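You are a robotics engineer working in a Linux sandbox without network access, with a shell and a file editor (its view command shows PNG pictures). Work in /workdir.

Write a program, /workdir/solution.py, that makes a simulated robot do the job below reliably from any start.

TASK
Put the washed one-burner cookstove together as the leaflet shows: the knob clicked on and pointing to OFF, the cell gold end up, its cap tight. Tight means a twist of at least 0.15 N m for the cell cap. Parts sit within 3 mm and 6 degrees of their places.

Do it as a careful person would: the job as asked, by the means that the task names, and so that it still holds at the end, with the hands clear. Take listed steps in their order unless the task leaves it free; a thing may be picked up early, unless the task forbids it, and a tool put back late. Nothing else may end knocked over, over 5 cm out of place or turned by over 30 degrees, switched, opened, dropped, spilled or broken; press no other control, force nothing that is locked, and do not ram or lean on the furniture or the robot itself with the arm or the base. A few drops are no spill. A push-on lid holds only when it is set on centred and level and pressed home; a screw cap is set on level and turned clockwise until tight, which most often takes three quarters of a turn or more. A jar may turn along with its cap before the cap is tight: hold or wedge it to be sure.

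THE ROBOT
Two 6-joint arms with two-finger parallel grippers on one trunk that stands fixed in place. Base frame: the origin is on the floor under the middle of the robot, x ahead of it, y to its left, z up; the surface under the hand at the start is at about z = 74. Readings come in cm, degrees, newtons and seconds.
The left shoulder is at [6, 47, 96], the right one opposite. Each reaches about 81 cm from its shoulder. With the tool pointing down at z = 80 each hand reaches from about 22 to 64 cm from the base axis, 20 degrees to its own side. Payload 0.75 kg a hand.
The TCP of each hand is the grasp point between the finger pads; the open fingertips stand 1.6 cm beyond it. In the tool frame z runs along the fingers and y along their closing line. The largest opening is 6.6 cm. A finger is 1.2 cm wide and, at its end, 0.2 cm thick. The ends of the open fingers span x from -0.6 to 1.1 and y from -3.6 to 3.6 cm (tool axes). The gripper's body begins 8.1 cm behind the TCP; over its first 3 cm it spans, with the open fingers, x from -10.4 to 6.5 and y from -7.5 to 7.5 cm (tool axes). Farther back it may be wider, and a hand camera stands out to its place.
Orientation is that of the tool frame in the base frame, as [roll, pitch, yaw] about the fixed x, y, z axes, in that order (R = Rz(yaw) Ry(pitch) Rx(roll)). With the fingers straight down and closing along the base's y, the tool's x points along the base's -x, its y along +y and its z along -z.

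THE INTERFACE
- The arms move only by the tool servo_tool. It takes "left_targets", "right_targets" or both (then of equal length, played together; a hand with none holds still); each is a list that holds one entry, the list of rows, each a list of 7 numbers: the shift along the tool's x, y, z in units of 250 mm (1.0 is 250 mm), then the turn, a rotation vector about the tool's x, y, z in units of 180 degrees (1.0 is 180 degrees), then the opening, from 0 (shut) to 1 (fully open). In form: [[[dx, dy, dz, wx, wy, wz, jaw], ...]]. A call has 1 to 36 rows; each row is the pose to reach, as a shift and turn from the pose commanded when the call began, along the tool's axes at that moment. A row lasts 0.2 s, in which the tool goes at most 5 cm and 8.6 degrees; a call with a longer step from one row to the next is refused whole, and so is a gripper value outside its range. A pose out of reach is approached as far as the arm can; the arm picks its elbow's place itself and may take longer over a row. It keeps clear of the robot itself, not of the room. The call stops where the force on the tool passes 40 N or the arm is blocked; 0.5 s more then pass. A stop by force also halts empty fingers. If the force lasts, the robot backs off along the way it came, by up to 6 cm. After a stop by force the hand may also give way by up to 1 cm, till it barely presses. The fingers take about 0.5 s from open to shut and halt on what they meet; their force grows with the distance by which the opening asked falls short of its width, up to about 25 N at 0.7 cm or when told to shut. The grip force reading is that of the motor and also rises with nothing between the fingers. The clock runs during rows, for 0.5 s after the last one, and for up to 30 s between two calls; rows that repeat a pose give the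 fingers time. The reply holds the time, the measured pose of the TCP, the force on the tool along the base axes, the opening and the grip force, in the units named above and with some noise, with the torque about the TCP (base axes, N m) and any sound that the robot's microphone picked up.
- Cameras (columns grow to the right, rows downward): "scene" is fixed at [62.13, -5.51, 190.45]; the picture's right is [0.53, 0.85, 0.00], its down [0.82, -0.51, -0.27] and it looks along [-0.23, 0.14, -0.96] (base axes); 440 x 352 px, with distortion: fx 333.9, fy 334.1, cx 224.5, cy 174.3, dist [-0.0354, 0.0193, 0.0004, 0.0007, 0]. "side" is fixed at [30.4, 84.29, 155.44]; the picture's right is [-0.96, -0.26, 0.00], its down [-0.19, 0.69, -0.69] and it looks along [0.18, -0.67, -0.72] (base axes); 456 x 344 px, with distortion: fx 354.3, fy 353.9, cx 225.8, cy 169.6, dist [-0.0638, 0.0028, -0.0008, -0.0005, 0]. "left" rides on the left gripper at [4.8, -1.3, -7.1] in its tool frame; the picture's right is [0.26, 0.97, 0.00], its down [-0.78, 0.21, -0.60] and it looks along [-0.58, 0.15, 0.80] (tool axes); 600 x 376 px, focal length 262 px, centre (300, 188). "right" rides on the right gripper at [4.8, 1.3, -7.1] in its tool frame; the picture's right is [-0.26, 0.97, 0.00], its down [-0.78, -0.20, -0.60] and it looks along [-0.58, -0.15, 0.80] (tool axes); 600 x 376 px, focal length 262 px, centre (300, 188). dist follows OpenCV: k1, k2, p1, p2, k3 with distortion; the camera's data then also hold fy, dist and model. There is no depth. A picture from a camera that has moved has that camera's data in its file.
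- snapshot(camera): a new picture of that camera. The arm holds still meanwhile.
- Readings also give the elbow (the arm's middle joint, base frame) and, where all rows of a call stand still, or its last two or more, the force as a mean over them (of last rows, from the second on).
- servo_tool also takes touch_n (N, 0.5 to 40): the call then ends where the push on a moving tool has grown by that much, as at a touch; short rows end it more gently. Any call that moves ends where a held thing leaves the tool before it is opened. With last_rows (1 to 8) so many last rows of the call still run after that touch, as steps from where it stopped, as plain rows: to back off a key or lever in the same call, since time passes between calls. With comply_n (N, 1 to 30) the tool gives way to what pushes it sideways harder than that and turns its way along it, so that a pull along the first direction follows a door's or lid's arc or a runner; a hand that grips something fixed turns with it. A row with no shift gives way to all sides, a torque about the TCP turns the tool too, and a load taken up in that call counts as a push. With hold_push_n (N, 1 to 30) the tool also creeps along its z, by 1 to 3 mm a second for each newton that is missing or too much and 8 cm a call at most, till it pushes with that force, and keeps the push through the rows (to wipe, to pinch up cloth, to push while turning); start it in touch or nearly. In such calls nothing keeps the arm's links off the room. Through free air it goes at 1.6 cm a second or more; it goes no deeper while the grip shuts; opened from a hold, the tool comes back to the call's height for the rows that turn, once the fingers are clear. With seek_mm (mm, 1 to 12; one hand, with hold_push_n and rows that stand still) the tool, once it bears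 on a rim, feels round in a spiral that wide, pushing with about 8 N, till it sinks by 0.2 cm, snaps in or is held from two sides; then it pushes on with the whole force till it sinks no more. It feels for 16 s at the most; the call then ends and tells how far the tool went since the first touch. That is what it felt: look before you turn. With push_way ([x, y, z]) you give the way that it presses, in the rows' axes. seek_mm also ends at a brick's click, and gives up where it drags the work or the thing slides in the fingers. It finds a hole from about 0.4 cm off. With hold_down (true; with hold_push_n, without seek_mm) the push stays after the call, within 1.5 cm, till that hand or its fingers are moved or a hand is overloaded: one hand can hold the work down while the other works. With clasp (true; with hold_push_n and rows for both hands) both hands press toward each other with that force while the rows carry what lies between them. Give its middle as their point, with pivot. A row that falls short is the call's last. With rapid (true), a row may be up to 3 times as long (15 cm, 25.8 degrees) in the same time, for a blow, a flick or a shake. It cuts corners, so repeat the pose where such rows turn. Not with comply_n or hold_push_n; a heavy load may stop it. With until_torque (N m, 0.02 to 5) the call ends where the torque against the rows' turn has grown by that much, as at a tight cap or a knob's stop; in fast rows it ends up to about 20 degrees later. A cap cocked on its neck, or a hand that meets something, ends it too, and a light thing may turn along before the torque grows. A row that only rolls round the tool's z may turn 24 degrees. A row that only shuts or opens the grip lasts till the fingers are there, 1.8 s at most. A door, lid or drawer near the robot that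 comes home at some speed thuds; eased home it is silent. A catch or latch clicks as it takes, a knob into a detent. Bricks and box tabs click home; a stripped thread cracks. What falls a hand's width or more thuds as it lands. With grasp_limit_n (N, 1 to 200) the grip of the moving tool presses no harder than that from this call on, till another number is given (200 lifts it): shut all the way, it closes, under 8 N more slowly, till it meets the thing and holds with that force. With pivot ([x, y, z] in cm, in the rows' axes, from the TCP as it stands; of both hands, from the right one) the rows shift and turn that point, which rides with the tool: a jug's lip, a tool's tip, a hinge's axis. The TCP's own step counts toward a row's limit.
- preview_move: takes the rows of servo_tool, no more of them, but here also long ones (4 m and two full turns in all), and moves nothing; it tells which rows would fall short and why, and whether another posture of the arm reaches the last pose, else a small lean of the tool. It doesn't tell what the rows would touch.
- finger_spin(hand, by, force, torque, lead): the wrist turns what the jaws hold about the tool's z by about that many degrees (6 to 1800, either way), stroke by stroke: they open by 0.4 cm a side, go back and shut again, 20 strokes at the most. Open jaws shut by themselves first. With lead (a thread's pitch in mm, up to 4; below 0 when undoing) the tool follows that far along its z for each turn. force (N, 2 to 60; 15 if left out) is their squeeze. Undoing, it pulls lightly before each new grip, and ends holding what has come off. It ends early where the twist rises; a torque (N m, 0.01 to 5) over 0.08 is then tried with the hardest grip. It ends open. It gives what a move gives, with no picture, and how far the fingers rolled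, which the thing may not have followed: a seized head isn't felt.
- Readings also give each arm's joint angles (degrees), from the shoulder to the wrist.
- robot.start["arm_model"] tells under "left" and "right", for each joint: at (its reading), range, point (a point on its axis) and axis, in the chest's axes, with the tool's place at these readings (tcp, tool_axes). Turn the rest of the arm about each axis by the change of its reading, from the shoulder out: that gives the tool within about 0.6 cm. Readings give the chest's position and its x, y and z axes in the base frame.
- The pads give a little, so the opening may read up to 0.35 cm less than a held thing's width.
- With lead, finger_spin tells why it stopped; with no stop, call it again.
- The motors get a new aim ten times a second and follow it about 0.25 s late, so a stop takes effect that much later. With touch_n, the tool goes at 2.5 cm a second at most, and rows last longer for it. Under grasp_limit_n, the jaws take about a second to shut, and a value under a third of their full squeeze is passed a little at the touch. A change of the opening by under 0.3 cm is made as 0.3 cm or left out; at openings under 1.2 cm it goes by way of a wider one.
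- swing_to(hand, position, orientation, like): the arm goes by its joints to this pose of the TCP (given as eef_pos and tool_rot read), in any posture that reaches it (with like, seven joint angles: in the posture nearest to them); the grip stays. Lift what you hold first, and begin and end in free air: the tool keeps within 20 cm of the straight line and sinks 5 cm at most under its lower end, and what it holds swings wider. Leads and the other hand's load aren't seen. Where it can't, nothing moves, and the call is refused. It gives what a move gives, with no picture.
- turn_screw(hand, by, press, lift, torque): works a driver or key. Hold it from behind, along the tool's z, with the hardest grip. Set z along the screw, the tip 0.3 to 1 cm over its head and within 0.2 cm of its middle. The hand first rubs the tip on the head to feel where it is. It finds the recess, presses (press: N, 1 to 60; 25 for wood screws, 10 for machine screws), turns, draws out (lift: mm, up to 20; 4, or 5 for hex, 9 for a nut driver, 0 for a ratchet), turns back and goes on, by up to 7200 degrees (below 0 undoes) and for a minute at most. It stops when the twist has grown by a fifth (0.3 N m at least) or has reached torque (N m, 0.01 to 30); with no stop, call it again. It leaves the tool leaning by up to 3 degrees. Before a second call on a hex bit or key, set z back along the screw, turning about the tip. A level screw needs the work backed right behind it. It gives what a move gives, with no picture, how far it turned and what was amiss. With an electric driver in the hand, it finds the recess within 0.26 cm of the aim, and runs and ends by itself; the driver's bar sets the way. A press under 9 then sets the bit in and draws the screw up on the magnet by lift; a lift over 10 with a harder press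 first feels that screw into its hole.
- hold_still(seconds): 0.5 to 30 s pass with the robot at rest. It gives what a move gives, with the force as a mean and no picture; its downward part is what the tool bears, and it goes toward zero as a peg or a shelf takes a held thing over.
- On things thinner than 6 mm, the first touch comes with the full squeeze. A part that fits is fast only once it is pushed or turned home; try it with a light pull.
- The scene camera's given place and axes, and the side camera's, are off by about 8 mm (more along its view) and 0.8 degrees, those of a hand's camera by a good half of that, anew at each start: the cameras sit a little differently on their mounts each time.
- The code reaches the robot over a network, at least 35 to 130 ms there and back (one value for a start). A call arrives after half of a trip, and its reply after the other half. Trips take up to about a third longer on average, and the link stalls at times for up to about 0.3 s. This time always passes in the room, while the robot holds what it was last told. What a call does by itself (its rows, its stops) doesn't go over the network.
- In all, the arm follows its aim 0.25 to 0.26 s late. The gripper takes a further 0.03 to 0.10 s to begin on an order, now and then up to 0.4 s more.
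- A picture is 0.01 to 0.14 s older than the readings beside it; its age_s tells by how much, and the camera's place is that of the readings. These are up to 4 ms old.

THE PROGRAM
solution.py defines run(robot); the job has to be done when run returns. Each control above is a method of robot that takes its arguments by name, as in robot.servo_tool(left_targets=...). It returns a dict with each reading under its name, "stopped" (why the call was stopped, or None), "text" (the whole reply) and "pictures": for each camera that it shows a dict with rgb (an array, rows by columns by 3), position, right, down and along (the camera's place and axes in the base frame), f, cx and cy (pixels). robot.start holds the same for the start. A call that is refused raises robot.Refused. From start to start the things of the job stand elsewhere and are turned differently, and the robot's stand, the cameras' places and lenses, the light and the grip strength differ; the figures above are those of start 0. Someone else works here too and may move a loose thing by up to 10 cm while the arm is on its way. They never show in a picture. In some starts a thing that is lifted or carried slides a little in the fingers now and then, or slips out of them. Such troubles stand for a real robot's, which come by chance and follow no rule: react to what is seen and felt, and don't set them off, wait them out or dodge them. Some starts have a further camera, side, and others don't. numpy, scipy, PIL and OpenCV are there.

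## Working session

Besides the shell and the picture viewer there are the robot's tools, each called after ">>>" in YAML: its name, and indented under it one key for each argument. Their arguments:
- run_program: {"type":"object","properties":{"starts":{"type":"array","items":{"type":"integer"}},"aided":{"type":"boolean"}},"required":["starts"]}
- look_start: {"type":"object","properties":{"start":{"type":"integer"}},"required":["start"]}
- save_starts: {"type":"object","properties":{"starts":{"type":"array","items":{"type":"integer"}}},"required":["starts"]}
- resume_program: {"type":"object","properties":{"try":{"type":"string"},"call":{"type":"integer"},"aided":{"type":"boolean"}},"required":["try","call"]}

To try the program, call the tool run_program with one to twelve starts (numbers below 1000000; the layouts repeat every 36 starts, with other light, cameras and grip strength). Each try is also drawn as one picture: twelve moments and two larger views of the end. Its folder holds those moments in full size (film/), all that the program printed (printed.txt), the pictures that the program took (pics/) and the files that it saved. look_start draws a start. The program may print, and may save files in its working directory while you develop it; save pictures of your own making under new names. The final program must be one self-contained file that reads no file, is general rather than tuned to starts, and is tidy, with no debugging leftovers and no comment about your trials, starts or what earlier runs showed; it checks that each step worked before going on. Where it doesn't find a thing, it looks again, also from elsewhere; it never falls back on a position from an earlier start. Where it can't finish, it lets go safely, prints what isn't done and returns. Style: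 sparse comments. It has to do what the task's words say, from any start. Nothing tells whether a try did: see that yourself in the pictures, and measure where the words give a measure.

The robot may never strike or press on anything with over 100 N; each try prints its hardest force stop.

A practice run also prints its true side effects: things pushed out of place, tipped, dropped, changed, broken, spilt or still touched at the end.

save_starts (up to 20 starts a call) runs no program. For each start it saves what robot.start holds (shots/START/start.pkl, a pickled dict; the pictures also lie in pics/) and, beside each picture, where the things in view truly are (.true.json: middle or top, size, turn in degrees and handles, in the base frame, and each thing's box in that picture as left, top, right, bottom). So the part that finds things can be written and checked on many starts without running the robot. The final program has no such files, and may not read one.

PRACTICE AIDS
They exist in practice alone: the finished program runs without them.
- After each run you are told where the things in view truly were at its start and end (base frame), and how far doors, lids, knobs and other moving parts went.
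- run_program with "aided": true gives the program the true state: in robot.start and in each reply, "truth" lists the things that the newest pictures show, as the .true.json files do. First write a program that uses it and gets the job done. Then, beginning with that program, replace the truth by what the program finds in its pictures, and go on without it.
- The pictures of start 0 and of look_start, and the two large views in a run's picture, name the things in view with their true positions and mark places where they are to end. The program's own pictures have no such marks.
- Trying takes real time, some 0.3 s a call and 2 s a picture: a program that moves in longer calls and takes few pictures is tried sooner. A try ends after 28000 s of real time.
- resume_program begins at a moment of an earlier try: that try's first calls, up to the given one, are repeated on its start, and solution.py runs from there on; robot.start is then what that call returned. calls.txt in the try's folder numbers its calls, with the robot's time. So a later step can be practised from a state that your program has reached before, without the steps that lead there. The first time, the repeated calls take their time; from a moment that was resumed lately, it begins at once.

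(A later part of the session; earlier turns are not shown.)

```bash
cd /workdir && cat src/d_arm.py src/e_scene.py
```

```text
# ---------------------------------------------------------------- the arms

UPPER_ARM, ELBOW_SET, FOREARM, HAND = 30.585, 11.225, 30., 19.97
LOWEST = np.array([-120, -95, 24, -130, 13, -168])
HIGHEST = np.array([120, 67, 168, 130, 121, 168])
WANDER = np.array([.15, .2, .25, .35, .35, .4])
DOWN = np.diag([-1., 1, -1])


class Setback(Exception):
    """A step went wrong in a way that a fresh look and another try may mend."""


class Lost(Setback):
    """A part is not where it was thought to be."""


class Arm:
    """One arm. A posture is its six joint angles as read; a pose is that of the TCP where it truly is."""

    def __init__(self, robot, name):
        self.robot, self.name = robot, name
        self.side = 1 if name == 'left' else -1
        model = robot.start['arm_model'][name]
        self.shoulder = np.add(robot.start['chest position'], model['point'][1]).round(1)
        self.ends = (np.delete(model['range'], 2, axis=0) + (1, -1)).T
        # What the readings are off by: a shift, a turn of the tool, lasting joint offsets and passing ones.
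        self.error = np.zeros(18)
        self.doubt = np.diag(np.r_[1.5, 1.5, .6, 2.5, 2.5, 2.5, 1, 1, 1.5, 2, 2, 2, WANDER] ** 2)
        self.friction = np.array([[-.15, -.3, -.2, -.15, -.3, -.25], [.15, .5, .35, .2, .25, .2]])
        self.jaw, self.load, self.grip, self.q, self.other = OPENING, None, None, None, None
        self.out_of_step, self.heard_snap = True, False
        self.note(robot.start)
        self.ordered, self.mount = self.read, self.find_mount()

    def note(self, reply):
        self.reply = reply
        self.read = pose(self.reading('eef_pos'), Rotation.from_euler('xyz', self.reading('tool_rot'), True).as_matrix())
        self.width = self.reading('gripper_width')
        self.heard_snap |= any(sound in str(reply.get('heard')) for sound in ('snap', 'click'))
        before, self.q = self.q, self.joints(self.read)
        if before is not None:
            kept = np.exp(-.1 - np.abs(self.q - before).max() / 40)
            fade = np.r_[np.ones(12), np.full(6, kept)]
            self.error *= fade
            self.doubt = self.doubt * np.outer(fade, fade) + np.diag(np.r_[np.zeros(12), WANDER ** 2 * (1 - kept ** 2)])
        self.carry_load()

    def carry_load(self):
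        if self.load:
            self.load.T = self.pose() @ self.grip

    def reading(self, what):
        return np.array(self.reply[f'{self.name}_{what}'], float)

    def forward(self, q):
        base = turn(Z, q[0])
        forearm = base @ turn(Y, q[1] + q[2])
        R = forearm @ turn(Z, q[3]) @ turn(Y, q[4]) @ turn(Z, q[5])
        upper = base @ turn(Y, q[1] + ELBOW_SET)
        return pose(self.shoulder + UPPER_ARM * upper[:, 2] + FOREARM * forearm[:, 2] + HAND * R[:, 2], R)

    def joints(self, T):
        wrist = T[:3, 3] - HAND * T[:3, 2] - self.shoulder
        span, slope, waist = np.linalg.norm(wrist), heading((wrist[2], np.hypot(*wrist[:2]))), heading(wrist)
        up, down = (np.degrees(np.arccos(np.clip((a * a + span * span - b * b) / (2 * a * span), -1, 1)))
                    for a, b in ((UPPER_ARM, FOREARM), (FOREARM, UPPER_ARM)))
        W = (turn(Z, waist) @ turn(Y, slope + down)).T @ T[:3, :3]
        return np.array([waist, slope - up - ELBOW_SET, up + down + ELBOW_SET, heading(W[:, 2]),
                         heading((W[2, 2], np.hypot(*W[:2, 2]))), heading((-W[2, 0], W[2, 1]))])

    def pose(self, q=None, error=None):
        q, error = self.q if q is None else q, self.error if error is None else error
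        return pose(error[:3]) @ self.forward(q + error[6:12] + error[12:]) @ pose(R=turn(error[3:6], 1))

    def posture(self, T):
        error = self.error
        return self.joints(pose(-error[:3]) @ T @ pose(R=turn(error[3:6], -1))) - error[6:12] - error[12:]

    def camera_slopes(self):
        here = self.pose() @ self.mount
        return np.stack([offset(self.pose(error=self.error + .01 * e) @ self.mount, here) / .01 for e in np.eye(18)], 1)

    def camera_doubt(self):
        J = self.camera_slopes()
        return J @ self.doubt @ J.T + give(.02, .06)

    def learn(self, camera):
        """Takes in where a fit has found this arm's camera to be."""
        gain = self.doubt @ self.camera_slopes().T @ camera.knowledge
        self.doubt = self.doubt - gain @ (self.camera_doubt() - camera.doubt) @ gain.T
        for _ in range(2):
            self.error = self.error + gain @ offset(camera.thing.T, self.pose() @ self.mount)
        self.carry_load()

    def fingers(self, T):
        return [Body('finger', FINGERS[side], T @ pose(Y * side * self.width / 2)) for side in FINGERS]

    def find_mount(self):
        """How the camera sits on the hand, from where it sees the fingers."""
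        view, fingers = View(self.robot.start['pictures'][self.name]), self.fingers(pose())
        view.T = pose((4.8, -1.27 * self.side, -7.1), (inv(self.read) @ view.T)[:3, :3])
        starts = [pose(np.multiply(way, (.7, .6, .9))) @ view.T for way in itertools.product((-1, 0, 1), repeat=3)]
        best_fit(starts, give((.45, .4, .6), .3), view, [(view, f) for f in fingers], fingers, (28, 20, 12, 6, 3, 2, 2))
        return view.T

    def view(self):
        view = View(self.robot.snapshot(camera=self.name)['pictures'][self.name])
        view.T, view.riders = self.pose() @ self.mount, self.fingers(inv(self.mount))
        return view

    def reaches(self, T, spare=0):
        q = self.posture(T)
        return (q > LOWEST + spare).all() and (q < HIGHEST - spare).all()

    def holds(self, part):
        return self.jaw == 0 and max(part.width - .5, .08) < self.width < part.width + .35

    def send(self, orders, **options):
        for first in range(0, len(orders), 36):
            steps = [inv(self.ordered) @ T for T in orders[first:first + 36]]
            rows = [[*(T[:3, 3] / 25).tolist(), *(turn_vector(T[:3, :3]) / 180).tolist(), float(self.jaw / OPENING)]
                    for T in steps]
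            self.note(self.robot.servo_tool(**{f'{self.name}_targets': [rows]}, **options))
            self.ordered = orders[first + len(rows) - 1]
            if self.reply['stopped'] or 'out of reach' in self.reply['text']:
                self.other.note(self.reply)
                for arm in (self, self.other):
                    arm.ordered, arm.out_of_step = arm.read, True
                raise Setback(self.reply['stopped'] or 'the arm came to the end of its reach')

    def drag(self, q, rising):
        """How far each joint's order has to run ahead of it, against its friction and the arm's weight."""
        upper, forearm = np.sin(np.radians([q[1] + ELBOW_SET, q[1] + q[2]]))
        weight = np.array([0, upper + .45 * forearm, .36 * forearm, 0, 0, 0])
        return np.where(rising, self.friction[1] - .65 * weight, self.friction[0] - 1.95 * weight)

    def follow(self, postures, **options):
        lead, last, orders = self.joints(self.ordered) - self.q, self.q, []
        for q in postures:
            moving = np.abs(q - last) > .03
            wanted = np.where(moving, self.drag(q, q > last), lead)
            lead = lead + np.clip(wanted - lead, -1.2, 1.2)
            last = np.where(moving, q, last)
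            orders.append(self.forward(np.clip(q + lead, *self.ends)))
        self.send(orders, **options)

    def sweep(self, *postures, pace=1.):
        """Goes by the joints through these postures, easing in and out."""
        knots = np.array([self.q, *postures])
        fine = np.vstack([np.linspace(a, b, 8, endpoint=False) for a, b in zip(knots, knots[1:])] + [knots[-1]])
        poses = [self.forward(q) for q in fine]
        steps = np.array([offset(b, a) for a, b in zip(poses, poses[1:])])
        rows = np.r_[0, np.cumsum(np.max([np.linalg.norm(steps[:, :3], axis=1) / 3.6, np.linalg.norm(steps[:, 3:], axis=1) / 6.5,
                                          np.abs(np.diff(fine, axis=0)).max(1) / 10], axis=0))] / pace
        speed = np.convolve(np.ones(int(rows[-1]) + 1), np.ones(3))
        at = np.cumsum(speed) / speed.sum() * rows[-1]
        self.follow(np.stack([np.interp(at, rows, column) for column in fine.T], 1))

    def glide(self, T, step=.5):
        """Goes straight, at about step cm a row, and ends slowly."""
        start, first = self.pose(), self.q
        way = offset(T, start)
        rows = int(max(np.linalg.norm(way[:3]), np.linalg.norm(way[3:]) / 4) / step) + 1
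        speed = np.convolve(np.ones(rows), (2, 2, 1))
        self.follow([self.posture(nudged(start, way * s)) for s in np.cumsum(speed) / speed.sum()])
        rising = self.q > first
        surprise = self.joints(self.ordered) - self.q - self.drag(self.q, rising)
        self.friction[rising.astype(int), range(6)] += np.clip(surprise, -.6, .6) * .4 * (abs(self.q - first) > .3)

    def trim(self, point, goal, within):
        """Brings a point that rides with the tool to its goal; the last bit is left to the wrist, which sticks least."""
        R = self.pose()[:3, :3]
        for _ in range(6):
            here = carry(self.pose(), point)
            miss = goal - here
            if abs(miss[2]) > .2 or np.hypot(*miss[:2]) > .35:
                self.glide(pose(goal - R @ point, R))
            elif np.hypot(*miss[:2]) > within:
                wrist = np.eye(6)[3:5]
                slopes = np.stack([carry(self.pose(self.q + w), point) - here for w in wrist], 1)[:2]
                change = np.linalg.solve(slopes.T @ slopes + .005 * np.eye(2), slopes.T @ miss[:2]) @ wrist
                order = self.joints(self.ordered)
                slack = self.q + self.drag(self.q, change > 0) - order
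                change += slack * (slack * change > 0) * (abs(change) > .1)
                self.send([self.forward(order + s * change) for s in (.4, .7, .9)])
            else:
                return

    def lower(self, goal):
        """Lowers the load toward a pose till it bears on something; gives how high over that pose it stays."""
        height, stalls = self.load.T[2, 3] - goal[2, 3], 0
        while stalls < (2 if height > .3 else 1) and height > -.6:
            step = np.clip(height + .3, .5, .7) + .2 * stalls
            self.glide(raised(goal, height - step) @ inv(self.grip), step=.25)
            before, height = height, self.load.T[2, 3] - goal[2, 3]
            stalls = stalls + 1 if before - height < step - .35 else 0
        self.relax()
        return height

    def press(self, depth):
        """Bears down harder, by about 10 N for each cm, with a slight wiggle and giving way sideways."""
        shift = np.r_[.012 * self.reading('wrist_force')[:2], -depth]
        self.send([nudged(self.ordered, np.r_[shift * s, 2.5 * np.sin(2 * np.pi * s) * Z]) for s in np.arange(1, 9) / 8])

    def relax(self):
        """Orders the pose in which the hand stays where it is and pushes nothing."""
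        order, rest = self.joints(self.ordered), self.q + (self.drag(self.q, True) + self.drag(self.q, False)) / 2
        self.send([self.forward(q) for q in np.linspace(order, rest, 4)[1:]])

    def twist(self, centre, degrees):
        """Turns clockwise about a vertical axis, bearing down lightly; gives the torque that is left then (N m)."""
        start = self.pose()
        self.follow([self.posture(raised(turned_about(start, centre, turn(Z, -degrees * s)), -.2 * s))
                     for s in np.linspace(0, 1, int(abs(degrees) / 7) + 2)[1:]])
        return -self.reading('moment') @ self.read[:3, 2]

    def set_jaw(self, width, **options):
        self.jaw = min(width, OPENING)
        self.send([self.ordered] * 3, **options)

    def fall_in_step(self):
        """After a stop the ordered pose is only roughly known; a swing on the spot sets it anew."""
        if self.out_of_step:
            try:
                T = self.read
                self.note(self.robot.swing_to(hand=self.name, position=self.reading('eef_pos').tolist(),
                                              orientation=self.reading('tool_rot').tolist(),
                                              like=self.reading('joint angles').tolist()))
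                self.ordered, self.out_of_step = T, bool(self.reply['stopped'])
            except self.robot.Refused:
                pass


# ---------------------------------------------------------------- finding things

SEEN = .36
NEAR, WIDE = (10, 5, 3, 2), (24, 14, 8, 5, 3, 2)
STANDING, LEANING, ANY_WAY = ((0,), .7), ((0, 25), .66), ((0, 25, 60, 90, 125, 155, 180), .5)
CELL = .5
GRID = np.stack(np.meshgrid(np.arange(10, 90, CELL), np.arange(-70, 78, CELL), indexing='ij'), -1)
KERNEL = np.stack(np.meshgrid(*[np.arange(-50, 50.1, CELL)] * 2, indexing='ij'), -1)


def grown(mask):
    return cv2.dilate(mask.astype(np.uint8), np.ones((3, 3))) > 0


class Survey:
    """Where a view shows a material that the known bodies don't account for, and how far it sees."""

    def __init__(self, view, bodies):
        self.view = view
        pixels = np.stack(np.meshgrid(*(np.arange(0, n, 2.) for n in view.size)), -1)
        depth, material, owner = (a.reshape(pixels.shape[:2]) for a in cast(
            view.fingers() + bodies, view.T[:3, 3], view.rays(pixels.reshape(-1, 2))))
        blind = (owner >= 0) & (owner < len(view.riders)) | (material == OTHER) & bool(bodies)
        self.depth = np.where(grown(blind), 0, depth)
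        tone, plain = tones(view.rgb[::2, ::2]), np.isin(material, (WOOD, BENCH, STEEL))
        if plain.sum() > 500:
            tone -= np.median(tone[plain] - TONE[material[plain]], axis=0)
        else:
            tone -= np.median(tone[tone[..., 0] > np.percentile(tone[..., 0], 35)], axis=0) - TONE[OTHER]
        odds = {m: (1 + (((tone - TONE[m]) / SPREAD[m]) ** 2).sum(-1) / 10) ** -8 / SPREAD[m].prod()
                for m in (DARK, STEEL, WOOD, STAIN, BENCH, BRASS, RED, BLUE)}
        total = sum(odds.values())
        self.likeness = {m: chance / total * ~grown(material == m) for m, chance in odds.items()}

    def sample(self, points, materials):
        pixels, away = self.view.project(points), np.linalg.norm(points - self.view.T[:3, 3], axis=-1)
        column, row = np.moveaxis(np.clip(pixels + 1, 0, self.view.size - 1).astype(int) // 2, -1, 0)
        weight = self.view.shows(pixels) * (self.depth[row, column] > away - .3) * 30 / np.maximum(away, 20)
        return sum(self.likeness[m][row, column] for m in materials) * weight, weight


def shares(surveys, materials, heights, *masks):
    """For each mask laid on each place of the grid, the share of it that looks like these materials."""
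    points = np.dstack([GRID, np.broadcast_to(heights, GRID.shape[:2])])
    like, seen = np.sum([s.sample(points, materials) for s in surveys], axis=0)
    return [cv2.filter2D(like, -1, mask / mask.sum(), borderType=cv2.BORDER_CONSTANT)
            / (cv2.filter2D(seen, -1, mask / mask.sum(), borderType=cv2.BORDER_CONSTANT) + .08) for mask in masks]


def peaks(score, count, least):
    score = score.copy()
    for _ in range(count):
        at = np.unravel_index(score.argmax(), score.shape)
        if score[at] < least:
            return
        yield at
        score[np.linalg.norm(GRID - GRID[at], axis=-1) < 3] = 0


def dullness(cell, views):
    """How far the end of the cell that should be gold falls short of that colour."""
    points = carry(cell.T, cell.solids[1].circle(.9, 4.5, 12)[0])
    yellowness = [tones(view.colours(view.project(points)[None]))[..., 2] for view in views]
    return max(0, .23 - np.percentile(yellowness, 85))


class Scene:
    """Where everything is thought to be."""

    def __init__(self):
        self.board, self.stove = Body('board', BOARD), Body('stove', STOVE)
        self.bench, self.leaflet = Body('bench', WORKBENCH), Body('leaflet', LEAFLET)
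        self.stand = Body('stand', ROBOT_STAND, pose())
        self.parts = parts_in_order()

    def bodies(self, *without):
        return [b for b in (self.board, self.stove, self.bench, self.leaflet, self.stand, *self.parts)
                if b.T is not None and b not in without]

    def set_board(self, T):
        self.board.T = self.bench.T = self.leaflet.T = T
        self.stove.T = T @ STOVE_ON_BOARD

    def find_board(self, view):
        surveys, top, best = [Survey(view, [])], BENCH_Z + BOARD_THICKNESS, (0, None)
        for yaw in range(-20, 21, 4):
            x, y = np.moveaxis(KERNEL @ turn(Z, yaw)[:2, :2], -1, 0)
            outside = np.maximum(abs(x) - 16.5, abs(y) - 41)
            stove = np.maximum(abs(x - 1) - 14, abs(y) - 12.5)
            inner, outer = shares(surveys, [WOOD], top, (abs(outside + 3) < 3) & (stove > 4), abs(outside - 2) < 2)
            steel, beside = shares(surveys, [STEEL], top + STOVE_HEIGHT, stove < 0, abs(stove - 1.5) < 1.5)
            score = inner - outer + (steel - beside) / 2
            for at in peaks(score, 1, max(best[0], .5)):
                best = score[at], pose((*GRID[at], top), turn(Z, yaw))
        if best[0]:
            self.set_board(best[1])
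            for reaches in ((5,), (3, 2)):
                fit([(view, self.board)], [Free(self.board, give((1, 1, .001), (.001, .001, 3)))], self.bodies(), reaches)
                self.set_board(self.board.T)
        return best[0] > 0

    def take_bearings(self, arm, view):
        """The first fit of a hand's camera, which may be far off what its arm reads."""
        starts = [nudged(arm.pose(), np.r_[0, 0, 0, 4 * axis]) @ arm.mount for axis in (0 * Z, X, Y, Z, -X, -Y, -Z)]
        quality, camera = best_fit(starts, arm.camera_doubt(), view, [(view, self.board), (view, self.stove)],
                                   self.bodies(), (24, 16, 8, 4, 2))
        if quality > .45:
            arm.learn(camera)
        return quality > .45

    def seat(self, part):
        return raised(self.stove.T @ part.seat, -min(part.sunk, part.travel))

    def ground(self, places):
        """The height of the stove, board or bench at these places."""
        points = np.concatenate([places, 0 * places[..., :1]], -1)
        x, y, _ = np.moveaxis(carry(inv(self.board.T), points), -1, 0)
        u, v, _ = np.moveaxis(carry(inv(self.stove.T), points), -1, 0)
        return (BENCH_Z + BOARD_THICKNESS * ((abs(x) < 16.5) & (abs(y) < 41))
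                + STOVE_HEIGHT * ((abs(u + 4) < 14) & (abs(v) < 12.5)))

    def place_camera(self, arm, view):
        """Fits the view to the stove, the parts on it and the board, and tells how well. The stove may have slid."""
        fitted = [(part, inv(self.stove.T) @ part.T) for part in self.parts if part.fitted]
        pairs = [(view, body) for body in (self.board, self.stove, *(part for part, _ in fitted))]
        doubt, expected, fingers, bodies = arm.camera_doubt(), view.T, view.riders, self.bodies(arm.load)
        if arm.load:
            view.riders = fingers + [Body('load', arm.load.solids, inv(arm.mount) @ arm.grip)]
        J = np.vstack([Outline(*pair, bodies).slopes(view.T[:3, 3]) for pair in pairs])
        wide = np.clip(3 * np.sqrt(((J @ doubt) * J).sum(1).max(initial=0)), 16, 45)
        trials = []
        for reaches in ((9, 5, 3), (wide, wide / 2, 8, 5, 3)):
            view.T = expected
            trials.append((agreement(fit(pairs, [Free(view, doubt * (1 + 3 * len(trials)))], bodies, reaches)), view.T))
            if trials[-1][0] > .7:
                break
        view.T = expected
        frees = [Free(view, doubt), Free(self.stove, give((.04, .04, .001), (.001, .001, .1)))]
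        frees += [Free(part, give(.04, (.4, .4, 2))) for part, _ in fitted]
        view.T = winner(trials)[1]
        quality = agreement(fit(pairs, frees, bodies, (3, 2)))
        if quality > .35:
            arm.learn(frees[0])
        else:
            view.T, self.stove.T = expected, frees[1].prior
        for part, on_stove in fitted:
            part.T = self.stove.T @ on_stove
        view.riders = fingers
        return quality

    def refit(self, part, views, doubt, reaches):
        """Fits a part to the views; tells how well it agrees with them."""
        quality = agreement(fit([(view, part) for view in views], [Free(part, doubt)], self.bodies(), reaches))
        buried = -self.board.distance(carry(part.T, part.corners)).min()
        return quality - .2 * max(0, buried - .3) - (dullness(part, views) if part.name == 'cell' else 0)

    def confirm(self, part, views, expected, doubt, wide):
        """Takes a part to be near its expected pose, unless a wider search from where it was does clearly better."""
        trials = []
        for part.T, spread, reaches, favour in ((expected, doubt, NEAR, .08), (expected, wide, NEAR, 0), (part.T, wide, WIDE, 0)):
            quality = self.refit(part, views, spread, reaches)
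            trials.append((quality + favour, quality, part.T))
        _, quality, part.T = winner(trials)
        return quality

    def place_load(self, arm, view):
        """Finds how a part lies in the fingers, between which it can slide and swivel."""
        part, tool = arm.load, arm.pose()
        lever = part.T[:3, 3] - carry(tool, TIP - .5 * Z)
        quality = self.confirm(part, [view], part.T, give(.05, (.4, .8, .4), tool[:3, :3], lever),
                               give((.4, .05, .4), (3, 8, 3), tool[:3, :3], lever))
        arm.grip = inv(tool) @ part.T
        return quality

    def set_down(self, part, views, reaches=(3, 2, 2)):
        """Fits a loose part so that it rests on something, and squarely if it seems nearly so."""
        up = part.T[:3, 2]
        square = min((Z, -Z, unit(up * (1, 1, 0) + 1e-6 * X)), key=lambda way: angle(up, way))
        slant = 4 if angle(up, square) > (7 if square[2] else 12) else .05
        if slant < 1:
            part.T = turned_about(part.T, part.middle(), turn_onto(up, square))
        corners, eye = carry(part.T, part.corners), part.middle() + 200 * Z
        rays, foot = unit(corners - eye), corners[corners[:, 2].argmin()]
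        gaps = np.r_[eye[2] + cast(self.bodies(part), eye, rays)[0] * rays[:, 2], BENCH_Z] - foot[2]
        lever = part.T[:3, 3] - foot
        part.T = raised(part.T, gaps[np.abs(gaps).argmin()])
        return self.refit(part, views, give((.4, .4, .02), (slant, slant, 5), lever=lever), reaches)

    def settle(self, part, views, *searches):
        """Fits a loose part where it is, and also freely with each of these searches; keeps the best."""
        start = part.T
        trials = [(self.set_down(part, views, (8, 5, 3, 2)) + .03, part.T)]
        for reaches in searches:
            part.T = start
            trials.append((self.refit(part, views, self.vague(part), reaches) - .15, part.T))
            trials.append((self.set_down(part, views), part.T))
        if part.name == 'knob':
            part.T = winner(trials)[1] @ pose(R=turn(Z, 180))
            trials.append((self.set_down(part, views), part.T))
        quality, part.T = winner(trials)
        return quality

    def check_seat(self, part, views):
        """Finds out whether a part that was put on its seat sits there; tells how well it is seen."""
        seat = self.seat(part)
        spin = heading((inv(seat) @ part.T)[:3, 0])
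        quality = self.confirm(part, views, seat @ pose(R=turn(Z, spin)), give((.2, .2, .01), (.05, .05, 3)),
                               give(.4, 25 / part.radius, lever=part.T[:3, 3] - part.middle()))
        part.fitted = quality > SEEN and self.judge_seat(part)
        return quality

    def judge_seat(self, part):
        seat = self.seat(part)
        off = inv(seat) @ part.T
        shift = carry(off, Z * part.height / 2) - Z * part.height / 2
        part.fitted = (np.hypot(*shift[:2]) < .24 and abs(shift[2] + .3) < .6 and angle(off[:3, 2], Z) < 5
                       and (not part.period or abs(wrap(heading(off[:3, 0]), part.period)) < 4))
        if part.fitted:
            part.T = seat @ pose(shift * (1, 1, 0), turn(Z, heading(off[:3, 0])))
        return part.fitted

    def spots(self, part, surveys):
        """The places that have the colour and about the size of a part."""
        r = np.linalg.norm(KERNEL, axis=-1)
        inner, outer, height = part.patch
        like, around = shares(surveys, part.materials, self.ground(GRID) + height,
                              (r >= inner) & (r <= outer), abs(r - part.radius - 1.9) < .7)
        return [GRID[at] for at in peaks(like - around, 6, .2)]

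    def laid(self, part, place, R):
        low = (part.corners @ R.T)[:, 2].min()
        return pose((*place - R[:2, 2] * part.height / 2, self.ground(place) - low), R)

    def guess(self, part, place, surveys, tilts):
        """The best pose of a part near a place, and how well it agrees with the pictures."""
        point = np.r_[place, self.ground(place) + part.patch[2]] + part.patch[1] * np.array([X, Y, -X, -Y])
        surveys = sorted(surveys, key=lambda s: -s.sample(point, part.materials)[1].sum())[:3]
        views, finals = [s.view for s in surveys], []
        for tilt in tilts:
            trials = []
            for way, spin in itertools.product(range(0, 360, 360 if tilt % 180 == 0 else 90 if tilt < 30 else 45),
                                               np.linspace(0, part.period, 6 if part.period else 1, endpoint=False)):
                part.T = self.laid(part, place, turn(turn(Z, way) @ X, tilt) @ turn(Z, spin))
                trials.append((self.refit(part, views[:2], self.vague(part), (8, 4)), part.T))
            for _, part.T in sorted(trials, key=lambda trial: -trial[0])[:2]:
                quality = self.settle(part, views, (5, 3, 2))
                finals.append((quality + self.credit(part, views), quality, part.T))
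        part.T = None
        return winner(finals)[1:]

    def credit(self, part, views):
        """What speaks for a pose among others with much the same outline: more edges explained, and resting squarely."""
        edges = sum(Outline(view, part, self.bodies(), True).evidence() for view in views)
        return edges / 250 + .06 * np.exp(-(wrap(angle(part.T[:3, 2], Z), 90) / 4) ** 2) + .01 * part.T[2, 2]

    def vague(self, part):
        return give(1, np.array([50, 50, 120]) / part.radius, lever=part.T[:3, 3] - part.middle())

    def with_its_kind(self, T, part):
        """A hint between parts that look alike: those of the burner dry on the side where their stands are."""
        return (carry(inv(self.board.T), T[:3, 3])[1] > 0) == (not part.seat[:2, 3].any())

    def find_parts(self, views, wanted, stages=(ANY_WAY,)):
        """Looks for the wanted parts in the views; a stage gives the tilts to try and the agreement to ask for."""
        for tilts, enough in stages:
            missing = [part for part in wanted if part.T is None]
            if not missing:
                break
            surveys = [Survey(view, self.bodies()) for view in views]
            guesses = [(*self.guess(part, place, surveys, tilts), part)
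                       for part in missing for place in self.spots(part, surveys)]
            for quality, T, part in sorted(guesses, key=lambda guess: -guess[0] - .1 * self.with_its_kind(*guess[1:])):
                middle = carry(T, Z * part.height / 2)
                taken = any(p.T is not None and p.materials & part.materials and np.hypot(*(p.middle() - middle)[:2]) < 2.5
                            for p in missing)
                if part.T is None and quality > enough and not taken:
                    part.T = T
```

```bash
cd /workdir && cat src/f_plan.py
```

```text
# ---------------------------------------------------------------- planning

def box_points(*spans, gap=1.4):
    axes = [np.linspace(a, b, int(np.ceil((b - a) / gap)) + 1) for a, b in spans]
    return np.array([p for p in itertools.product(*axes) if any(v in span for v, span in zip(p, spans))])


def hand_points(side, jaw):
    """Points on the hand, and the room that each of them needs."""
    blade = np.array([np.linspace(a, b, 12) for a, b in zip(*np.split(FINGERS[1][0].corners, 2))]).reshape(-1, 3)
    one = np.vstack([blade, FINGER_ROOT]) + Y * jaw / 2
    points = np.vstack([one, one * (1, -1, 1), HAND_BODY, HAND_CAMERA * (1, -side, 1)])
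    return points, np.interp(-points[:, 2], (-1.6, 6), (.05, .75))


FINGER_ROOT = box_points((-2.6, 3), (.6, 3), (-6.4, -5))
HAND_CAMERA = box_points((4.2, 6.4), (.4, 2.4), (-8.8, -6.8))
HAND_BODY = np.vstack([box_points((-2.6, 2.6), (-7.5, 7.5), (-10.6, -7.9)),
                       box_points((-10.4, -5), (-2.4, 2.4), (-14, -10.1)),
                       box_points((-4.5, 3), (-3, 3), (-22, -12), gap=2.6)])
STANDOFF = 3.5
HOVER = 1.3
SHORT = .35
SLACK = .25
PLAY = 1.5
REGRIP_COST = 8.


def leaning(way, tilt):
    return turn(Z, way) @ turn(Y, -tilt) @ DOWN


def backed(T, distance):
    return T @ pose(-distance * Z)


def jaw_for(part):
    return min(part.width + PLAY, OPENING)


def droop(part):
    return part.radius / 2


def pinch(part, tilt):
    R = leaning(0, tilt)
    tip = (.35 * R[0, 2] - 4.5 * (part.name == 'pan support'), 0, part.tips + .5 * abs(R[0, 2]))
    return pose(tip - R @ TIP, R)


def holds(part):
    """The ways to take a part: how awkward each is, and the tool's pose in the part's frame."""
    if part.name == 'drip dish':
        turns = [leaning(0, 33) @ turn(Z, spin) for spin in (90, -90)]
        return [(0, pose((-6.52, 0, part.tips) - R @ TIP, R)) for R in turns]
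    tilts = (0, 6, 12, 18, 24, 30, 35, 40, 45, -10, -20, -30, -40, -50, -60)
    ways = [((tilt / 22) ** 2, pinch(part, tilt)) for tilt in tilts]
    if part.name == 'knob':
        ways += [(cost, pose(R=turn(Z, 180)) @ hold) for cost, hold in ways]
    return ways


class Planner:
    """Chooses hands, grips and ways that are in reach and clear of the scene."""

    def __init__(self, scene, arms):
        self.scene, self.arms, self.failed_grips = scene, arms, []

    def room(self, arm, T, jaw, without=None, loaded=False):
        points, needs = hand_points(arm.side, jaw)
        if loaded:
            points = np.vstack([points, carry(arm.grip, arm.load.corners)])
            needs = np.r_[needs, np.zeros(len(points) - len(needs))]
        points = carry(T, points)
        return min((body.distance(points) - needs).min() for body in self.scene.bodies(without))

    def strain(self, arm, T, slack=0):
        q = arm.posture(T)
        spare = np.minimum(q - LOWEST, HIGHEST - q)
        if spare.min() < -10 * slack:
            return np.inf
        failures = sum(np.linalg.norm(offset(T, grip) / np.repeat((3, 20), 3)) < 1 for grip in self.failed_grips)
        return ((np.clip(1 - spare / 16, 0, 1) ** 2).sum() * 3 + max(0, 38 - q[2]) / 3 + (q[3] / 60) ** 2 + (q[5] / 130) ** 2
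                + (max(0, angle(T[:3, 2], -Z) - 40) / 8) ** 2 + bool(arm.load) * abs(q[5] - arm.q[5]) / 200 + 2 * failures)

    def best_turn(self, arm, part, T, hold, lift, slack=0):
        """Of the poses that hold a part at T in this way, the easiest: its cost and the tool's pose."""
        options = []
        for spin in range(0, 360, part.period or 15):
            tool = T @ pose(R=turn(Z, spin)) @ hold
            if tool[2, 2] < -.3 and arm.reaches(tool, -10 * slack):
                poses = tool, raised(tool, lift), backed(tool, STANDOFF)
                options.append((max(self.strain(arm, T, slack) for T in poses), tool))
        best = np.inf, None
        for strain, tool in sorted(options, key=lambda option: option[0]):
            if strain >= best[0]:
                break
            room = self.room(arm, tool, jaw_for(part), part)
            if room > -slack:
                wide = min(self.room(arm, backed(tool, d), jaw_for(part) + .6, part) for d in (.7, STANDOFF))
                cost = strain + 5 * max(0, .5 - wide)
                if wide > -.25 - slack and cost < best[0]:
                    best = cost, tool
        return best

    def landing(self, arm, part, goal, hold, depth, slack=0):
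        """How the arm best sets a held part on a goal: the cost and the part's pose. The dish may land edge first."""
        out, options = unit(hold[:3, 2] * (1, 1, 0)), [(np.inf, None)]
        for tilt in (0, 4, 7, 10, 12, 14) if part.name == 'drip dish' else (0,):
            tipped = turned_about(hold, -6.2 * out, turn(np.cross(out, Z), tilt))
            cost, tool = self.best_turn(arm, part, raised(goal, SHORT), tipped, depth + HOVER - SHORT, slack)
            if tool is not None:
                options.append((cost + tilt / 4, raised(tool, -SHORT) @ inv(hold)))
        return cheapest(options)

    def first_landing(self, arm, targets):
        for target, slack in itertools.product(targets, (0, 2 * SLACK)):
            _, goal = self.landing(arm, arm.load, target[0], inv(arm.grip), target[1], slack)
            if goal is not None:
                return target, goal
        raise Setback('it lies badly in the fingers')

    def rests(self, part):
        """Where a part can be put down to be taken anew, by either hand, and how deep it goes in there."""
        if part.name == 'drip dish':
            return []
        if part.name == 'pan support':
            return [(self.scene.seat(part) @ pose(R=turn(Z, yaw)), part.depth) for yaw in (30, 45, 60)]
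        yaws = OFF + np.array((0, -40, 40, -140, 140) if part.period else (0,))
        poses = [self.scene.stove.T @ pose((-14.8, y, 0), turn(Z, yaw)) for y in (-2.2, 1) for yaw in yaws]
        others = self.scene.bodies(part, self.scene.stove)
        return [(T, 0) for T in poses if all(b.distance(carry(T, part.corners)).min() > .6 for b in others)]

    def route(self, part, T, slack):
        """The cost of getting a part from T to its seat, and the first move on that route."""
        ways = [(arm, hold) for arm in self.arms for _, hold in holds(part)]
        awkward = np.array([cost for _ in self.arms for cost, _ in holds(part)])
        taking = [self.best_turn(arm, part, T, hold, part.lift, slack) for arm, hold in ways]
        take = awkward + [cost for cost, _ in taking]
        put = np.array([self.landing(arm, part, self.scene.seat(part), hold, part.depth)[0] for arm, hold in ways])
        options = [((take + put).min(), (take + put).argmin(), None)]
        if options[0][0] > REGRIP_COST:
            for rest, depth in self.rests(part):
                there = np.array([self.best_turn(arm, part, rest, hold, depth + HOVER)[0] if useful else np.inf
                                  for (arm, hold), useful in zip(ways, np.isfinite(np.minimum(take, put)))])
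                options.append(((take + there).min() + (there + awkward + put).min() + REGRIP_COST,
                                (take + there).argmin(), (rest, depth)))
        cost, k, rest = cheapest(options)
        return cost, ways[k][0], taking[k][1], rest

    def move(self, part):
        """The next move of a part: the arm, the tool's pose to take it, the grip that results, and the part's rest,
        or None for its seat. Where room is short the hand comes askew, and the closing fingers square the part up."""
        pinched, righting = carry(part.T, Z * (part.tips + .5)), unit(np.cross(part.T[:3, 2], Z))
        part.width = part.waist
        for (skew, slack), axis in itertools.product(((12, 0), (20, SLACK)), (0 * Z, Z, -Z, righting / 2)):
            squared = turned_about(part.T, pinched, turn(axis, skew))
            cost, arm, tool, rest = self.route(part, squared, slack)
            if np.isfinite(cost):
                return arm, tool, inv(tool) @ squared, rest
        return self.roll(part)

    def clearings(self, part):
        points = carry(self.scene.board.T, list(itertools.product((-9, 0), (-28, 28, 48), (0,))))
        gaps = [body.distance(points, 5.) for body in self.scene.bodies(part, self.scene.board, self.scene.bench)]
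        return points[np.min(gaps, axis=0) > 4, :2]

    def roll(self, part):
        """A move that takes an overturned part by its rim and sets it down as near upright as the hand can lean."""
        part.width, places, options = 2 * part.radius, self.clearings(part), []
        for arm, spin, tilt in itertools.product(self.arms, range(0, part.period or 1, 90), range(-175, 180, 10)):
            hold = pose(R=turn(Z, spin)) @ pinch(part, tilt)
            cost, tool = self.best_turn(arm, part, part.T, hold, part.lift)
            if tool is not None and part.width < OPENING:
                for place, way, lean in itertools.product(places, range(0, 360, 30), (-45, 45, 55)):
                    rest = self.scene.laid(part, place, leaning(way, lean) @ hold[:3, :3].T)
                    gain = angle(part.T[:3, 2], Z) - angle(rest[:3, 2], Z)
                    if gain > 40:
                        options.append((cost + self.strain(arm, rest @ hold) - gain / 2, arm, tool, hold, rest))
        for cost, arm, tool, hold, rest in sorted(options, key=lambda option: option[0]):
            if np.isfinite(cost) and np.isfinite(self.best_turn(arm, part, rest, hold, HOVER)[0]):
                return arm, tool, inv(hold), (rest, 0)
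        raise Lost('no grip in reach takes it')

    def upright_grip(self, part):
        """The arm and the tool's pose that take a part most nearly from above."""
        options = [(4 * awkward + cost, arm, tool) for arm in self.arms for awkward, hold in holds(part)
                   for cost, tool in [self.best_turn(arm, part, part.T, hold, 0)]]
        cost, arm, tool = cheapest(options)
        if np.isinf(cost):
            raise Setback('it is out of reach')
        return arm, tool

    def stroke(self, part):
        """The arm and the tool's pose from which a part can be turned far clockwise, and by how many degrees."""
        options = []
        for arm, (awkward, hold) in itertools.product(self.arms, holds(part)[:5]):
            tools = [part.T @ pose(R=turn(Z, -spin)) @ hold for spin in range(0, 360, 10)]
            strains = [max(self.strain(arm, T), self.strain(arm, backed(T, STANDOFF))) for T in tools]
            free = [np.isfinite(strain) and self.room(arm, T, jaw_for(part), part) > 0 for T, strain in zip(tools, strains)]
            for first in range(36):
                span = 10 * ((free[first:] + free[:first] + [False]).index(False) - 1)
                options.append((span - 60 * awkward - 10 * min(strains), arm, tools[first], span))
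        _, arm, tool, span = winner(options)
        if span < 30:
            raise Setback('it is out of reach')
        return arm, tool, span

    def lifted(self, arm, T, height):
        """The posture with the TCP at least that high, drawn in as far as its reach asks."""
        T = raised(T, max(0, height - T[2, 3]))
        wrist = backed(T, HAND)[:3, 3] - arm.shoulder - arm.error[:3]
        excess = max(0, np.hypot(*wrist[:2]) - np.sqrt(59.3 ** 2 - wrist[2] ** 2))
        return np.clip(arm.posture(pose(-excess * unit(wrist * (1, 1, 0))) @ T), LOWEST, HIGHEST)

    def way(self, arm, goal):
        """Postures that lead to the goal over whatever stands between, with room for a load to droop."""
        start, end, options = arm.pose(), arm.posture(goal), []
        low = min(start[2, 3], goal[2, 3])
        for height in (None, *np.arange(low + 2, max(low + 8, 104), 2.5)):
            knots = [self.lifted(arm, T, height) for T in (start, goal) if height] + [end]
            poses = [arm.pose(q) for a, b in zip([arm.q] + knots, knots)
                     for q in np.linspace(a, b, int(np.abs((b - a) * (1, 1, 1, .4, .4, .3)).max() / 1.5) + 2)]
            rooms = np.array([self.room(arm, T, max(arm.jaw, arm.width), arm.load, bool(arm.load)) for T in poses])
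            gone = np.r_[0, np.cumsum([np.linalg.norm(b[:2, 3] - a[:2, 3]) for a, b in zip(poses, poses[1:])])]
            needed = np.minimum(1.6, np.minimum(rooms[0] + .25 * gone, rooms[-1] + .25 * (gone[-1] - gone)) - .3)
            options.append(((rooms - needed).min(), height))
            if options[-1][0] > 0:
                break
        height, spare = winner(options)[1], droop(arm.load) if arm.load else 0
        return [self.lifted(arm, T, height + spare) for T in (start, goal) if height] + [end]

    def viewpoint(self, arm, point, distance, way):
        """A pose from which the camera sees a point between the fingers, looking about that way."""
        options = []
        for swerve, tilt in itertools.product(range(-60, 61, 20), (-20, -10, 0, 10, 20, 30)):
            R = leaning(way + swerve, tilt)
            T = pose(point - R @ (TIP + unit(TIP - arm.mount[:3, 3]) * distance), R)
            options.append((self.strain(arm, T) + (swerve / 25) ** 2 + (tilt / 15 + .4) ** 2, T))
        for cost, T in sorted(options, key=lambda option: option[0]):
            if np.isfinite(cost) and self.room(arm, T, OPENING) > 1.2:
                return T
```

```bash
cd /workdir && cat src/g_job.py; cat dev_full.py; cat mk.py; cat mkf.sh; cat st.py; cat ed.py
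```

```text
# ---------------------------------------------------------------- the job

# Places on the left half of the board to look at, and the way to look.
ROUND = (((-10, 4), -40), ((-12, 22), -80), ((-12, 34), -80), ((-6, 42), -40), ((-12, 32), 0), ((-6, 20), 0), ((0, 22), -40))
ASIDE = [0 * Z, 0 * Z, *(turn(Z, way) @ X * (.11 + way / 6000) for way in range(0, 720, 100))]
TIGHT = .28


class Job:
    def __init__(self, robot):
        self.robot, self.scene = robot, Scene()
        self.arms = left, right = Arm(robot, 'left'), Arm(robot, 'right')
        left.other, right.other = right, left
        self.planner = Planner(self.scene, self.arms)
        self.last_seen, self.origin = {}, None

    def park(self, arm):
        home = pose((33, 44 * arm.side, 103), leaning(-6 * arm.side, 0))
        if np.linalg.norm(offset(home, arm.pose())[:3]) > 6:
            arm.sweep(*self.planner.way(arm, home))

    def travel(self, arm, T):
        self.park(arm.other)
        arm.sweep(*self.planner.way(arm, T), pace=.7 if arm.load else 1)
        arm.fall_in_step()
        arm.set_jaw(arm.jaw)

    def overview(self):
        return View(self.robot.snapshot(camera='scene')['pictures']['scene'])

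    def look(self, arm):
        view = arm.view()
        if arm.load:
            self.scene.place_load(arm, view)
        self.scene.place_camera(arm, view)
        return view

    def look_at(self, arm, point, distance, way):
        T = self.planner.viewpoint(arm, point, distance, way)
        if T is None:
            return []
        arm.jaw = OPENING
        self.travel(arm, T)
        return [self.look(arm)]

    def look_twice(self, arm, point, distance):
        way = heading(point - arm.shoulder)
        return self.look_at(arm, point, distance, way - 35) + self.look_at(arm, point, distance, way + 35)

    def survey(self, stove):
        scene = self.scene
        if stove.T is None:
            if not scene.find_board(self.overview()):
                self.withdraw(stove)
                raise Setback('it is not in sight')
            for arm in self.arms:
                scene.take_bearings(arm, arm.view())
        scene.find_parts(self.look_round(), scene.parts, (STANDING, LEANING, ANY_WAY))

    def look_round(self):
        views = []
        for arm in self.arms:
            for (x, y), way in ROUND:
                views += self.look_at(arm, carry(self.scene.board.T, (x, y * arm.side, 1)), 19, way * arm.side)
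        return views

    def forget(self, part):
        self.last_seen[part], part.T, part.fitted = part.middle(), None, False

    def search(self, part, last):
        """Looks for a part where it was last, then wherever the scene camera shows its like, then all round."""
        scene, views = self.scene, []

        def found_near(place):
            point = np.r_[place, scene.ground(place) + 1]
            for arm in sorted(self.arms, key=lambda arm: np.linalg.norm(point - arm.shoulder)):
                new = self.look_twice(arm, point, 15)
                if new:
                    views.extend(new)
                    scene.find_parts(views, [part])
                    break
            return part.T is not None

        if last is not None and found_near(last[:2]):
            return
        for arm in self.arms:
            self.park(arm)
        if any(found_near(place) for place in scene.spots(part, [Survey(self.overview(), scene.bodies())])[:3]):
            return
        scene.find_parts(views + self.look_round(), [part])
        if part.T is None:
            raise Setback('it is nowhere to be seen')

    def grasp(self, arm, part, tool):
        """Closes the fingers on a part after a last close look; gives the tool's pose that it then aimed at."""
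        hold = inv(part.T) @ tool
        self.planner.failed_grips.append(tool)
        arm.jaw = min(jaw_for(part) + .6, OPENING)
        self.travel(arm, backed(tool, STANDOFF))
        view = self.look(arm)
        if not part.fitted:
            before = part.T
            if self.scene.settle(part, [view], NEAR, WIDE) < SEEN:
                part.T = before
                raise Lost('it is not where it was seen')
            near = arm.reaches(part.T @ hold, -6) and abs(arm.posture(part.T @ hold) - arm.q).max() < 60
            if not near or self.planner.room(arm, part.T @ hold, jaw_for(part), part) < -SLACK - .05:
                raise Setback('it needs another grip')
        tool, arm.jaw = part.T @ hold, jaw_for(part)
        for gap, within in ((1.9, .12), (0, .18)):
            arm.glide(backed(tool, gap))
            arm.trim(TIP, carry(backed(tool, gap), TIP), within)
        if np.linalg.norm(carry(arm.pose(), TIP) - carry(tool, TIP)) > .5:
            raise Lost('the fingers met something on their way')
        arm.set_jaw(0)
        if not arm.holds(part):
            raise Lost('the fingers did not close on it')
        self.planner.failed_grips.pop()
        return tool

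    def take(self, arm, part, tool, grip):
        """Takes a part up; tells whether it has stayed put in the fingers."""
        tool = self.grasp(arm, part, tool)
        self.origin, arm.load, arm.grip = part.T, part, inv(arm.pose()) @ tool @ grip
        arm.grip[1, 3] = grip[1, 3]
        pinched = carry(inv(arm.grip), TIP)
        arm.glide(raised(arm.pose(), part.lift), step=.6)
        arm.heard_snap = arm.other.heard_snap = False
        self.look(arm)
        return np.linalg.norm(carry(arm.grip, pinched) - TIP) < .7

    def bring(self, arm, targets):
        """Carries the load over the first target that it can land on; gives that, and its pose there on the stove."""
        part, planner = arm.load, self.planner
        for height in (droop(part) * (part.radius > 5), 0, 0):
            target, goal = planner.first_landing(arm, targets)
            on_stove, grip, hover = inv(self.scene.stove.T) @ goal, arm.grip, raised(goal, target[1] + HOVER) @ inv(arm.grip)
            self.travel(arm, arm.pose(planner.lifted(arm, hover, hover[2, 3] + height)) if height else hover)
            self.look(arm)
            if not height and np.linalg.norm(offset(arm.grip, grip)[3:]) < 4:
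                break
        return target, on_stove

    def put(self, arm, rest):
        """Sets the load on a rest or, with none, on its seat; where it catches on the rim, it tries a little aside."""
        scene, part = self.scene, arm.load
        seat = scene.seat(part), part.depth
        target, on_stove = self.bring(arm, (rest or seat, *self.planner.rests(part), (self.origin, 0)))
        depth = target[1]
        for aside in ASIDE:
            arm.glide(raised(scene.stove.T @ pose(aside) @ on_stove, depth + .35) @ inv(arm.grip), step=.3)
            self.look(arm)
            goal = scene.stove.T @ pose(aside) @ on_stove
            if np.linalg.norm(offset(goal, part.T)[3:]) > 2.5:
                arm.glide(raised(goal, depth + .35) @ inv(arm.grip), step=.3)
            arm.trim(arm.grip[:3, 3], goal[:3, 3] + (depth + .3) * Z, .06 if depth else .3)
            if arm.lower(goal) < max(.45, .6 * depth) or not depth:
                break
        else:
            arm.glide(raised(arm.pose(), part.lift))
            self.put(arm, (self.origin, 0))
            raise Lost('it does not go into its seat')
        self.let_go(arm)
        if angle(target[0][:3, 2], Z) > 5:
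            self.forget(part)
        elif (self.inspect(arm, part) if target is seat else scene.settle(part, [self.look(arm)], NEAR, WIDE)) < SEEN:
            raise Lost('it did not stay where it was put')

    def inspect(self, arm, part):
        """Looks whether a part sits on its seat, in doubt from two more sides; tells how well it is seen."""
        views = [self.look(arm)]
        quality = self.scene.check_seat(part, views)
        if not part.fitted:
            quality = self.scene.check_seat(part, views + self.look_twice(arm, part.middle(), 6 + part.radius))
        return quality

    def let_go(self, arm):
        arm.load = None
        arm.set_jaw(arm.jaw or arm.width + PLAY)
        arm.glide(backed(arm.pose(), STANDOFF), step=.6)

    def move(self, part):
        arm, rest = next((arm for arm in self.arms if arm.load), None), None
        if arm is None:
            arm, tool, grip, rest = self.planner.move(part)
            if not self.take(arm, part, tool, grip):
                rest = self.origin, 0
        self.put(arm, rest)

    def snapped(self):
        return any(arm.heard_snap for arm in self.arms)

    def click_on(self, knob):
        """Turns the knob to OFF and presses it, harder step by step, till it snaps on; tells whether it is right."""
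        arm, tool = self.planner.upright_grip(knob)
        self.grasp(arm, knob, tool)
        seat = self.scene.seat(knob)
        arm.glide(raised(turned_about(arm.pose(), seat[:3, 3], turn_onto(knob.T[:3, 0], seat[:3, 0])), -.4))
        for depth in (.7, .6, .5, .4, .4, .4, .4, .4):
            if not self.snapped():
                arm.press(depth)
        arm.relax()
        knob.sunk = knob.travel * self.snapped()
        self.let_go(arm)
        self.inspect(arm, knob)
        aligned, knob.fitted = knob.fitted, self.snapped()
        return aligned and knob.fitted

    def screw_down(self, cap):
        """Turns the cap stroke by stroke; tells whether it ends tight from the very start of a stroke."""
        twists, cocked = [], False
        while cap.sunk < 2 * cap.travel and not cocked:
            arm, tool, span = self.planner.stroke(cap)
            self.grasp(arm, cap, tool)
            on_seat, width, turned, grown = inv(self.scene.seat(cap)) @ cap.T, arm.width, 0, 0
            while turned < span and grown < TIGHT and arm.width > width - .25:
                step = min(span - turned, 5 if grown > .1 else 13)
                twists.append(arm.twist(cap.T[:3, 3], step))
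                turned, grown = turned + step, twists[-1] - min(np.median(twists), .08)
                cap.sunk += THREAD_PITCH * step / 360
                cap.T = self.scene.seat(cap) @ on_seat
            cocked = grown >= TIGHT and cap.sunk < THREAD_PITCH / 3
            if cocked:
                arm.twist(cap.T[:3, 3], -turned)
            arm.relax()
            self.let_go(arm)
            if grown >= TIGHT and turned <= 40 and not cocked:
                return True
        cap.fitted, cap.sunk = False, 0
        return False

    def install(self, part):
        fasten = {'knob': self.click_on, 'cap': self.screw_down}.get(part.name)
        for _ in range(4):
            if part.T is None:
                self.search(part, self.last_seen.get(part))
                self.scene.judge_seat(part)
            if not part.fitted:
                self.move(part)
            if part.fitted and (not fasten or fasten(part)):
                return
        raise Setback('it does not sit right')

    def recover(self, part, lost):
        """Gets the hands clear after a setback, with the part if it is still held."""
        for arm in self.arms:
            if arm.load and not arm.holds(part):
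                arm.load, lost = None, True
        if lost and part.T is not None and not part.sunk:
            self.forget(part)
        for arm in self.arms:
            if arm.pose()[2, 3] < 95:
                if arm.load:
                    arm.glide(raised(arm.pose(), part.lift))
                else:
                    self.let_go(arm)
            arm.fall_in_step()

    def withdraw(self, part):
        """Puts back what is still held and takes the hands away."""
        for arm in self.arms:
            if arm.load:
                self.put(arm, (self.origin, 0))
        for arm in self.arms:
            self.park(arm)

    def persist(self, step, part, tries):
        """Takes a step till it succeeds or the tries are spent."""
        setback = None
        for _ in range(tries):
            try:
                if setback:
                    self.recover(part, isinstance(setback, Lost))
                step(part)
                return True
            except (Setback, self.robot.Refused) as why:
                print(f'{part.name}: {why}')
                setback = why
        return False

    def assemble(self):
        undone = list(self.scene.parts)
        if self.persist(self.survey, self.scene.stove, 4):
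            while undone and self.persist(self.install, undone[0], 8):
                del undone[0]
        self.persist(self.withdraw, undone[0] if undone else self.scene.stove, 3)
        print('Not done: ' + ', '.join(part.name for part in undone) if undone else 'The stove is put together.')


def run(robot):
    Job(robot).assemble()
def body(robot): Job(robot).assemble()
run=harness(body)
import sys,glob,pickle
s=''.join(open(f).read() for f in sorted(glob.glob('src/*.py')))+open('dev_log.py').read()
if len(sys.argv)>2: s+="STATE='%s'\n"%pickle.load(open(glob.glob(f'runs/{sys.argv[2]}*/states.pkl')[0],'rb'))[int(sys.argv[3])].hex()
s+=open(sys.argv[1]).read(); compile(s,'s','exec'); open('solution.py','w').write(s)
python3 mk.py dev_flip.py $@; sed -i 's/gain = angle(part.T\[:3, 2\], Z) - angle(rest\[:3, 2\], Z)/gain = SIGN * (angle(part.T[:3, 2], Z) - angle(rest[:3, 2], Z))/' solution.py
import sys,glob,re,numpy as np
for a in sys.argv[1:]:
  for d in sorted(glob.glob(f'runs/{a}*')):
    out=[]
    for l in open(d+'/log.txt'):
        l=re.sub(' +',' ',l)
        if m:=re.search(r' move (.*) (l|r)\w+ tilt (\d+) cost ([\d.]+) rest (\w)',l): out.append(f"| {m[1][-4:]} {m[2]}{m[3]}{'R' if m[5]=='T' else ''}")
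        elif m:=re.search(r'settle 0?([\d.]+)',l): out.append('s'+m[1])
        elif m:=re.search(r'lower left (\S+)',l):
            if float(m[1])>.4: out.append('L'+m[1])
        elif m:=re.search(r'check_seat 0?([\d.]+) fitted (\w+)',l): out.append('c'+m[1]+('' if m[2]=='True' else 'NO'))
        elif m:=re.search(r'!! Setback (.*)',l): out.append('!!'+re.sub(r'stopped in row.*?: ','',m[1])[:28].strip())
        elif m:=re.search(r' press .*F \[(.*)\]',l): out.append('p'+m[1].split()[2].strip('.'))
        elif m:=re.search(r'stroke (\w)\w+ tilt (\d+) span (\d+)',l): out.append('/'); n=0
        elif m:=re.search(r'twist (\S+) q7 \S+ M (\S+)',l): n+=int(m[1]); out[-1]=f'/{n}:{m[2][1:]}'
    print(d[5:],' '.join(out))
def sub(f,a,b):
    s=open(f).read(); assert s.count(a)==1,(f,a,s.count(a)); open(f,'w').write(s.replace(a,b))
G,M,V,A,S,P,J=['src/'+n+'.py' for n in 'a_geometry b_models c_vision d_arm e_scene f_plan g_job'.split()]
```

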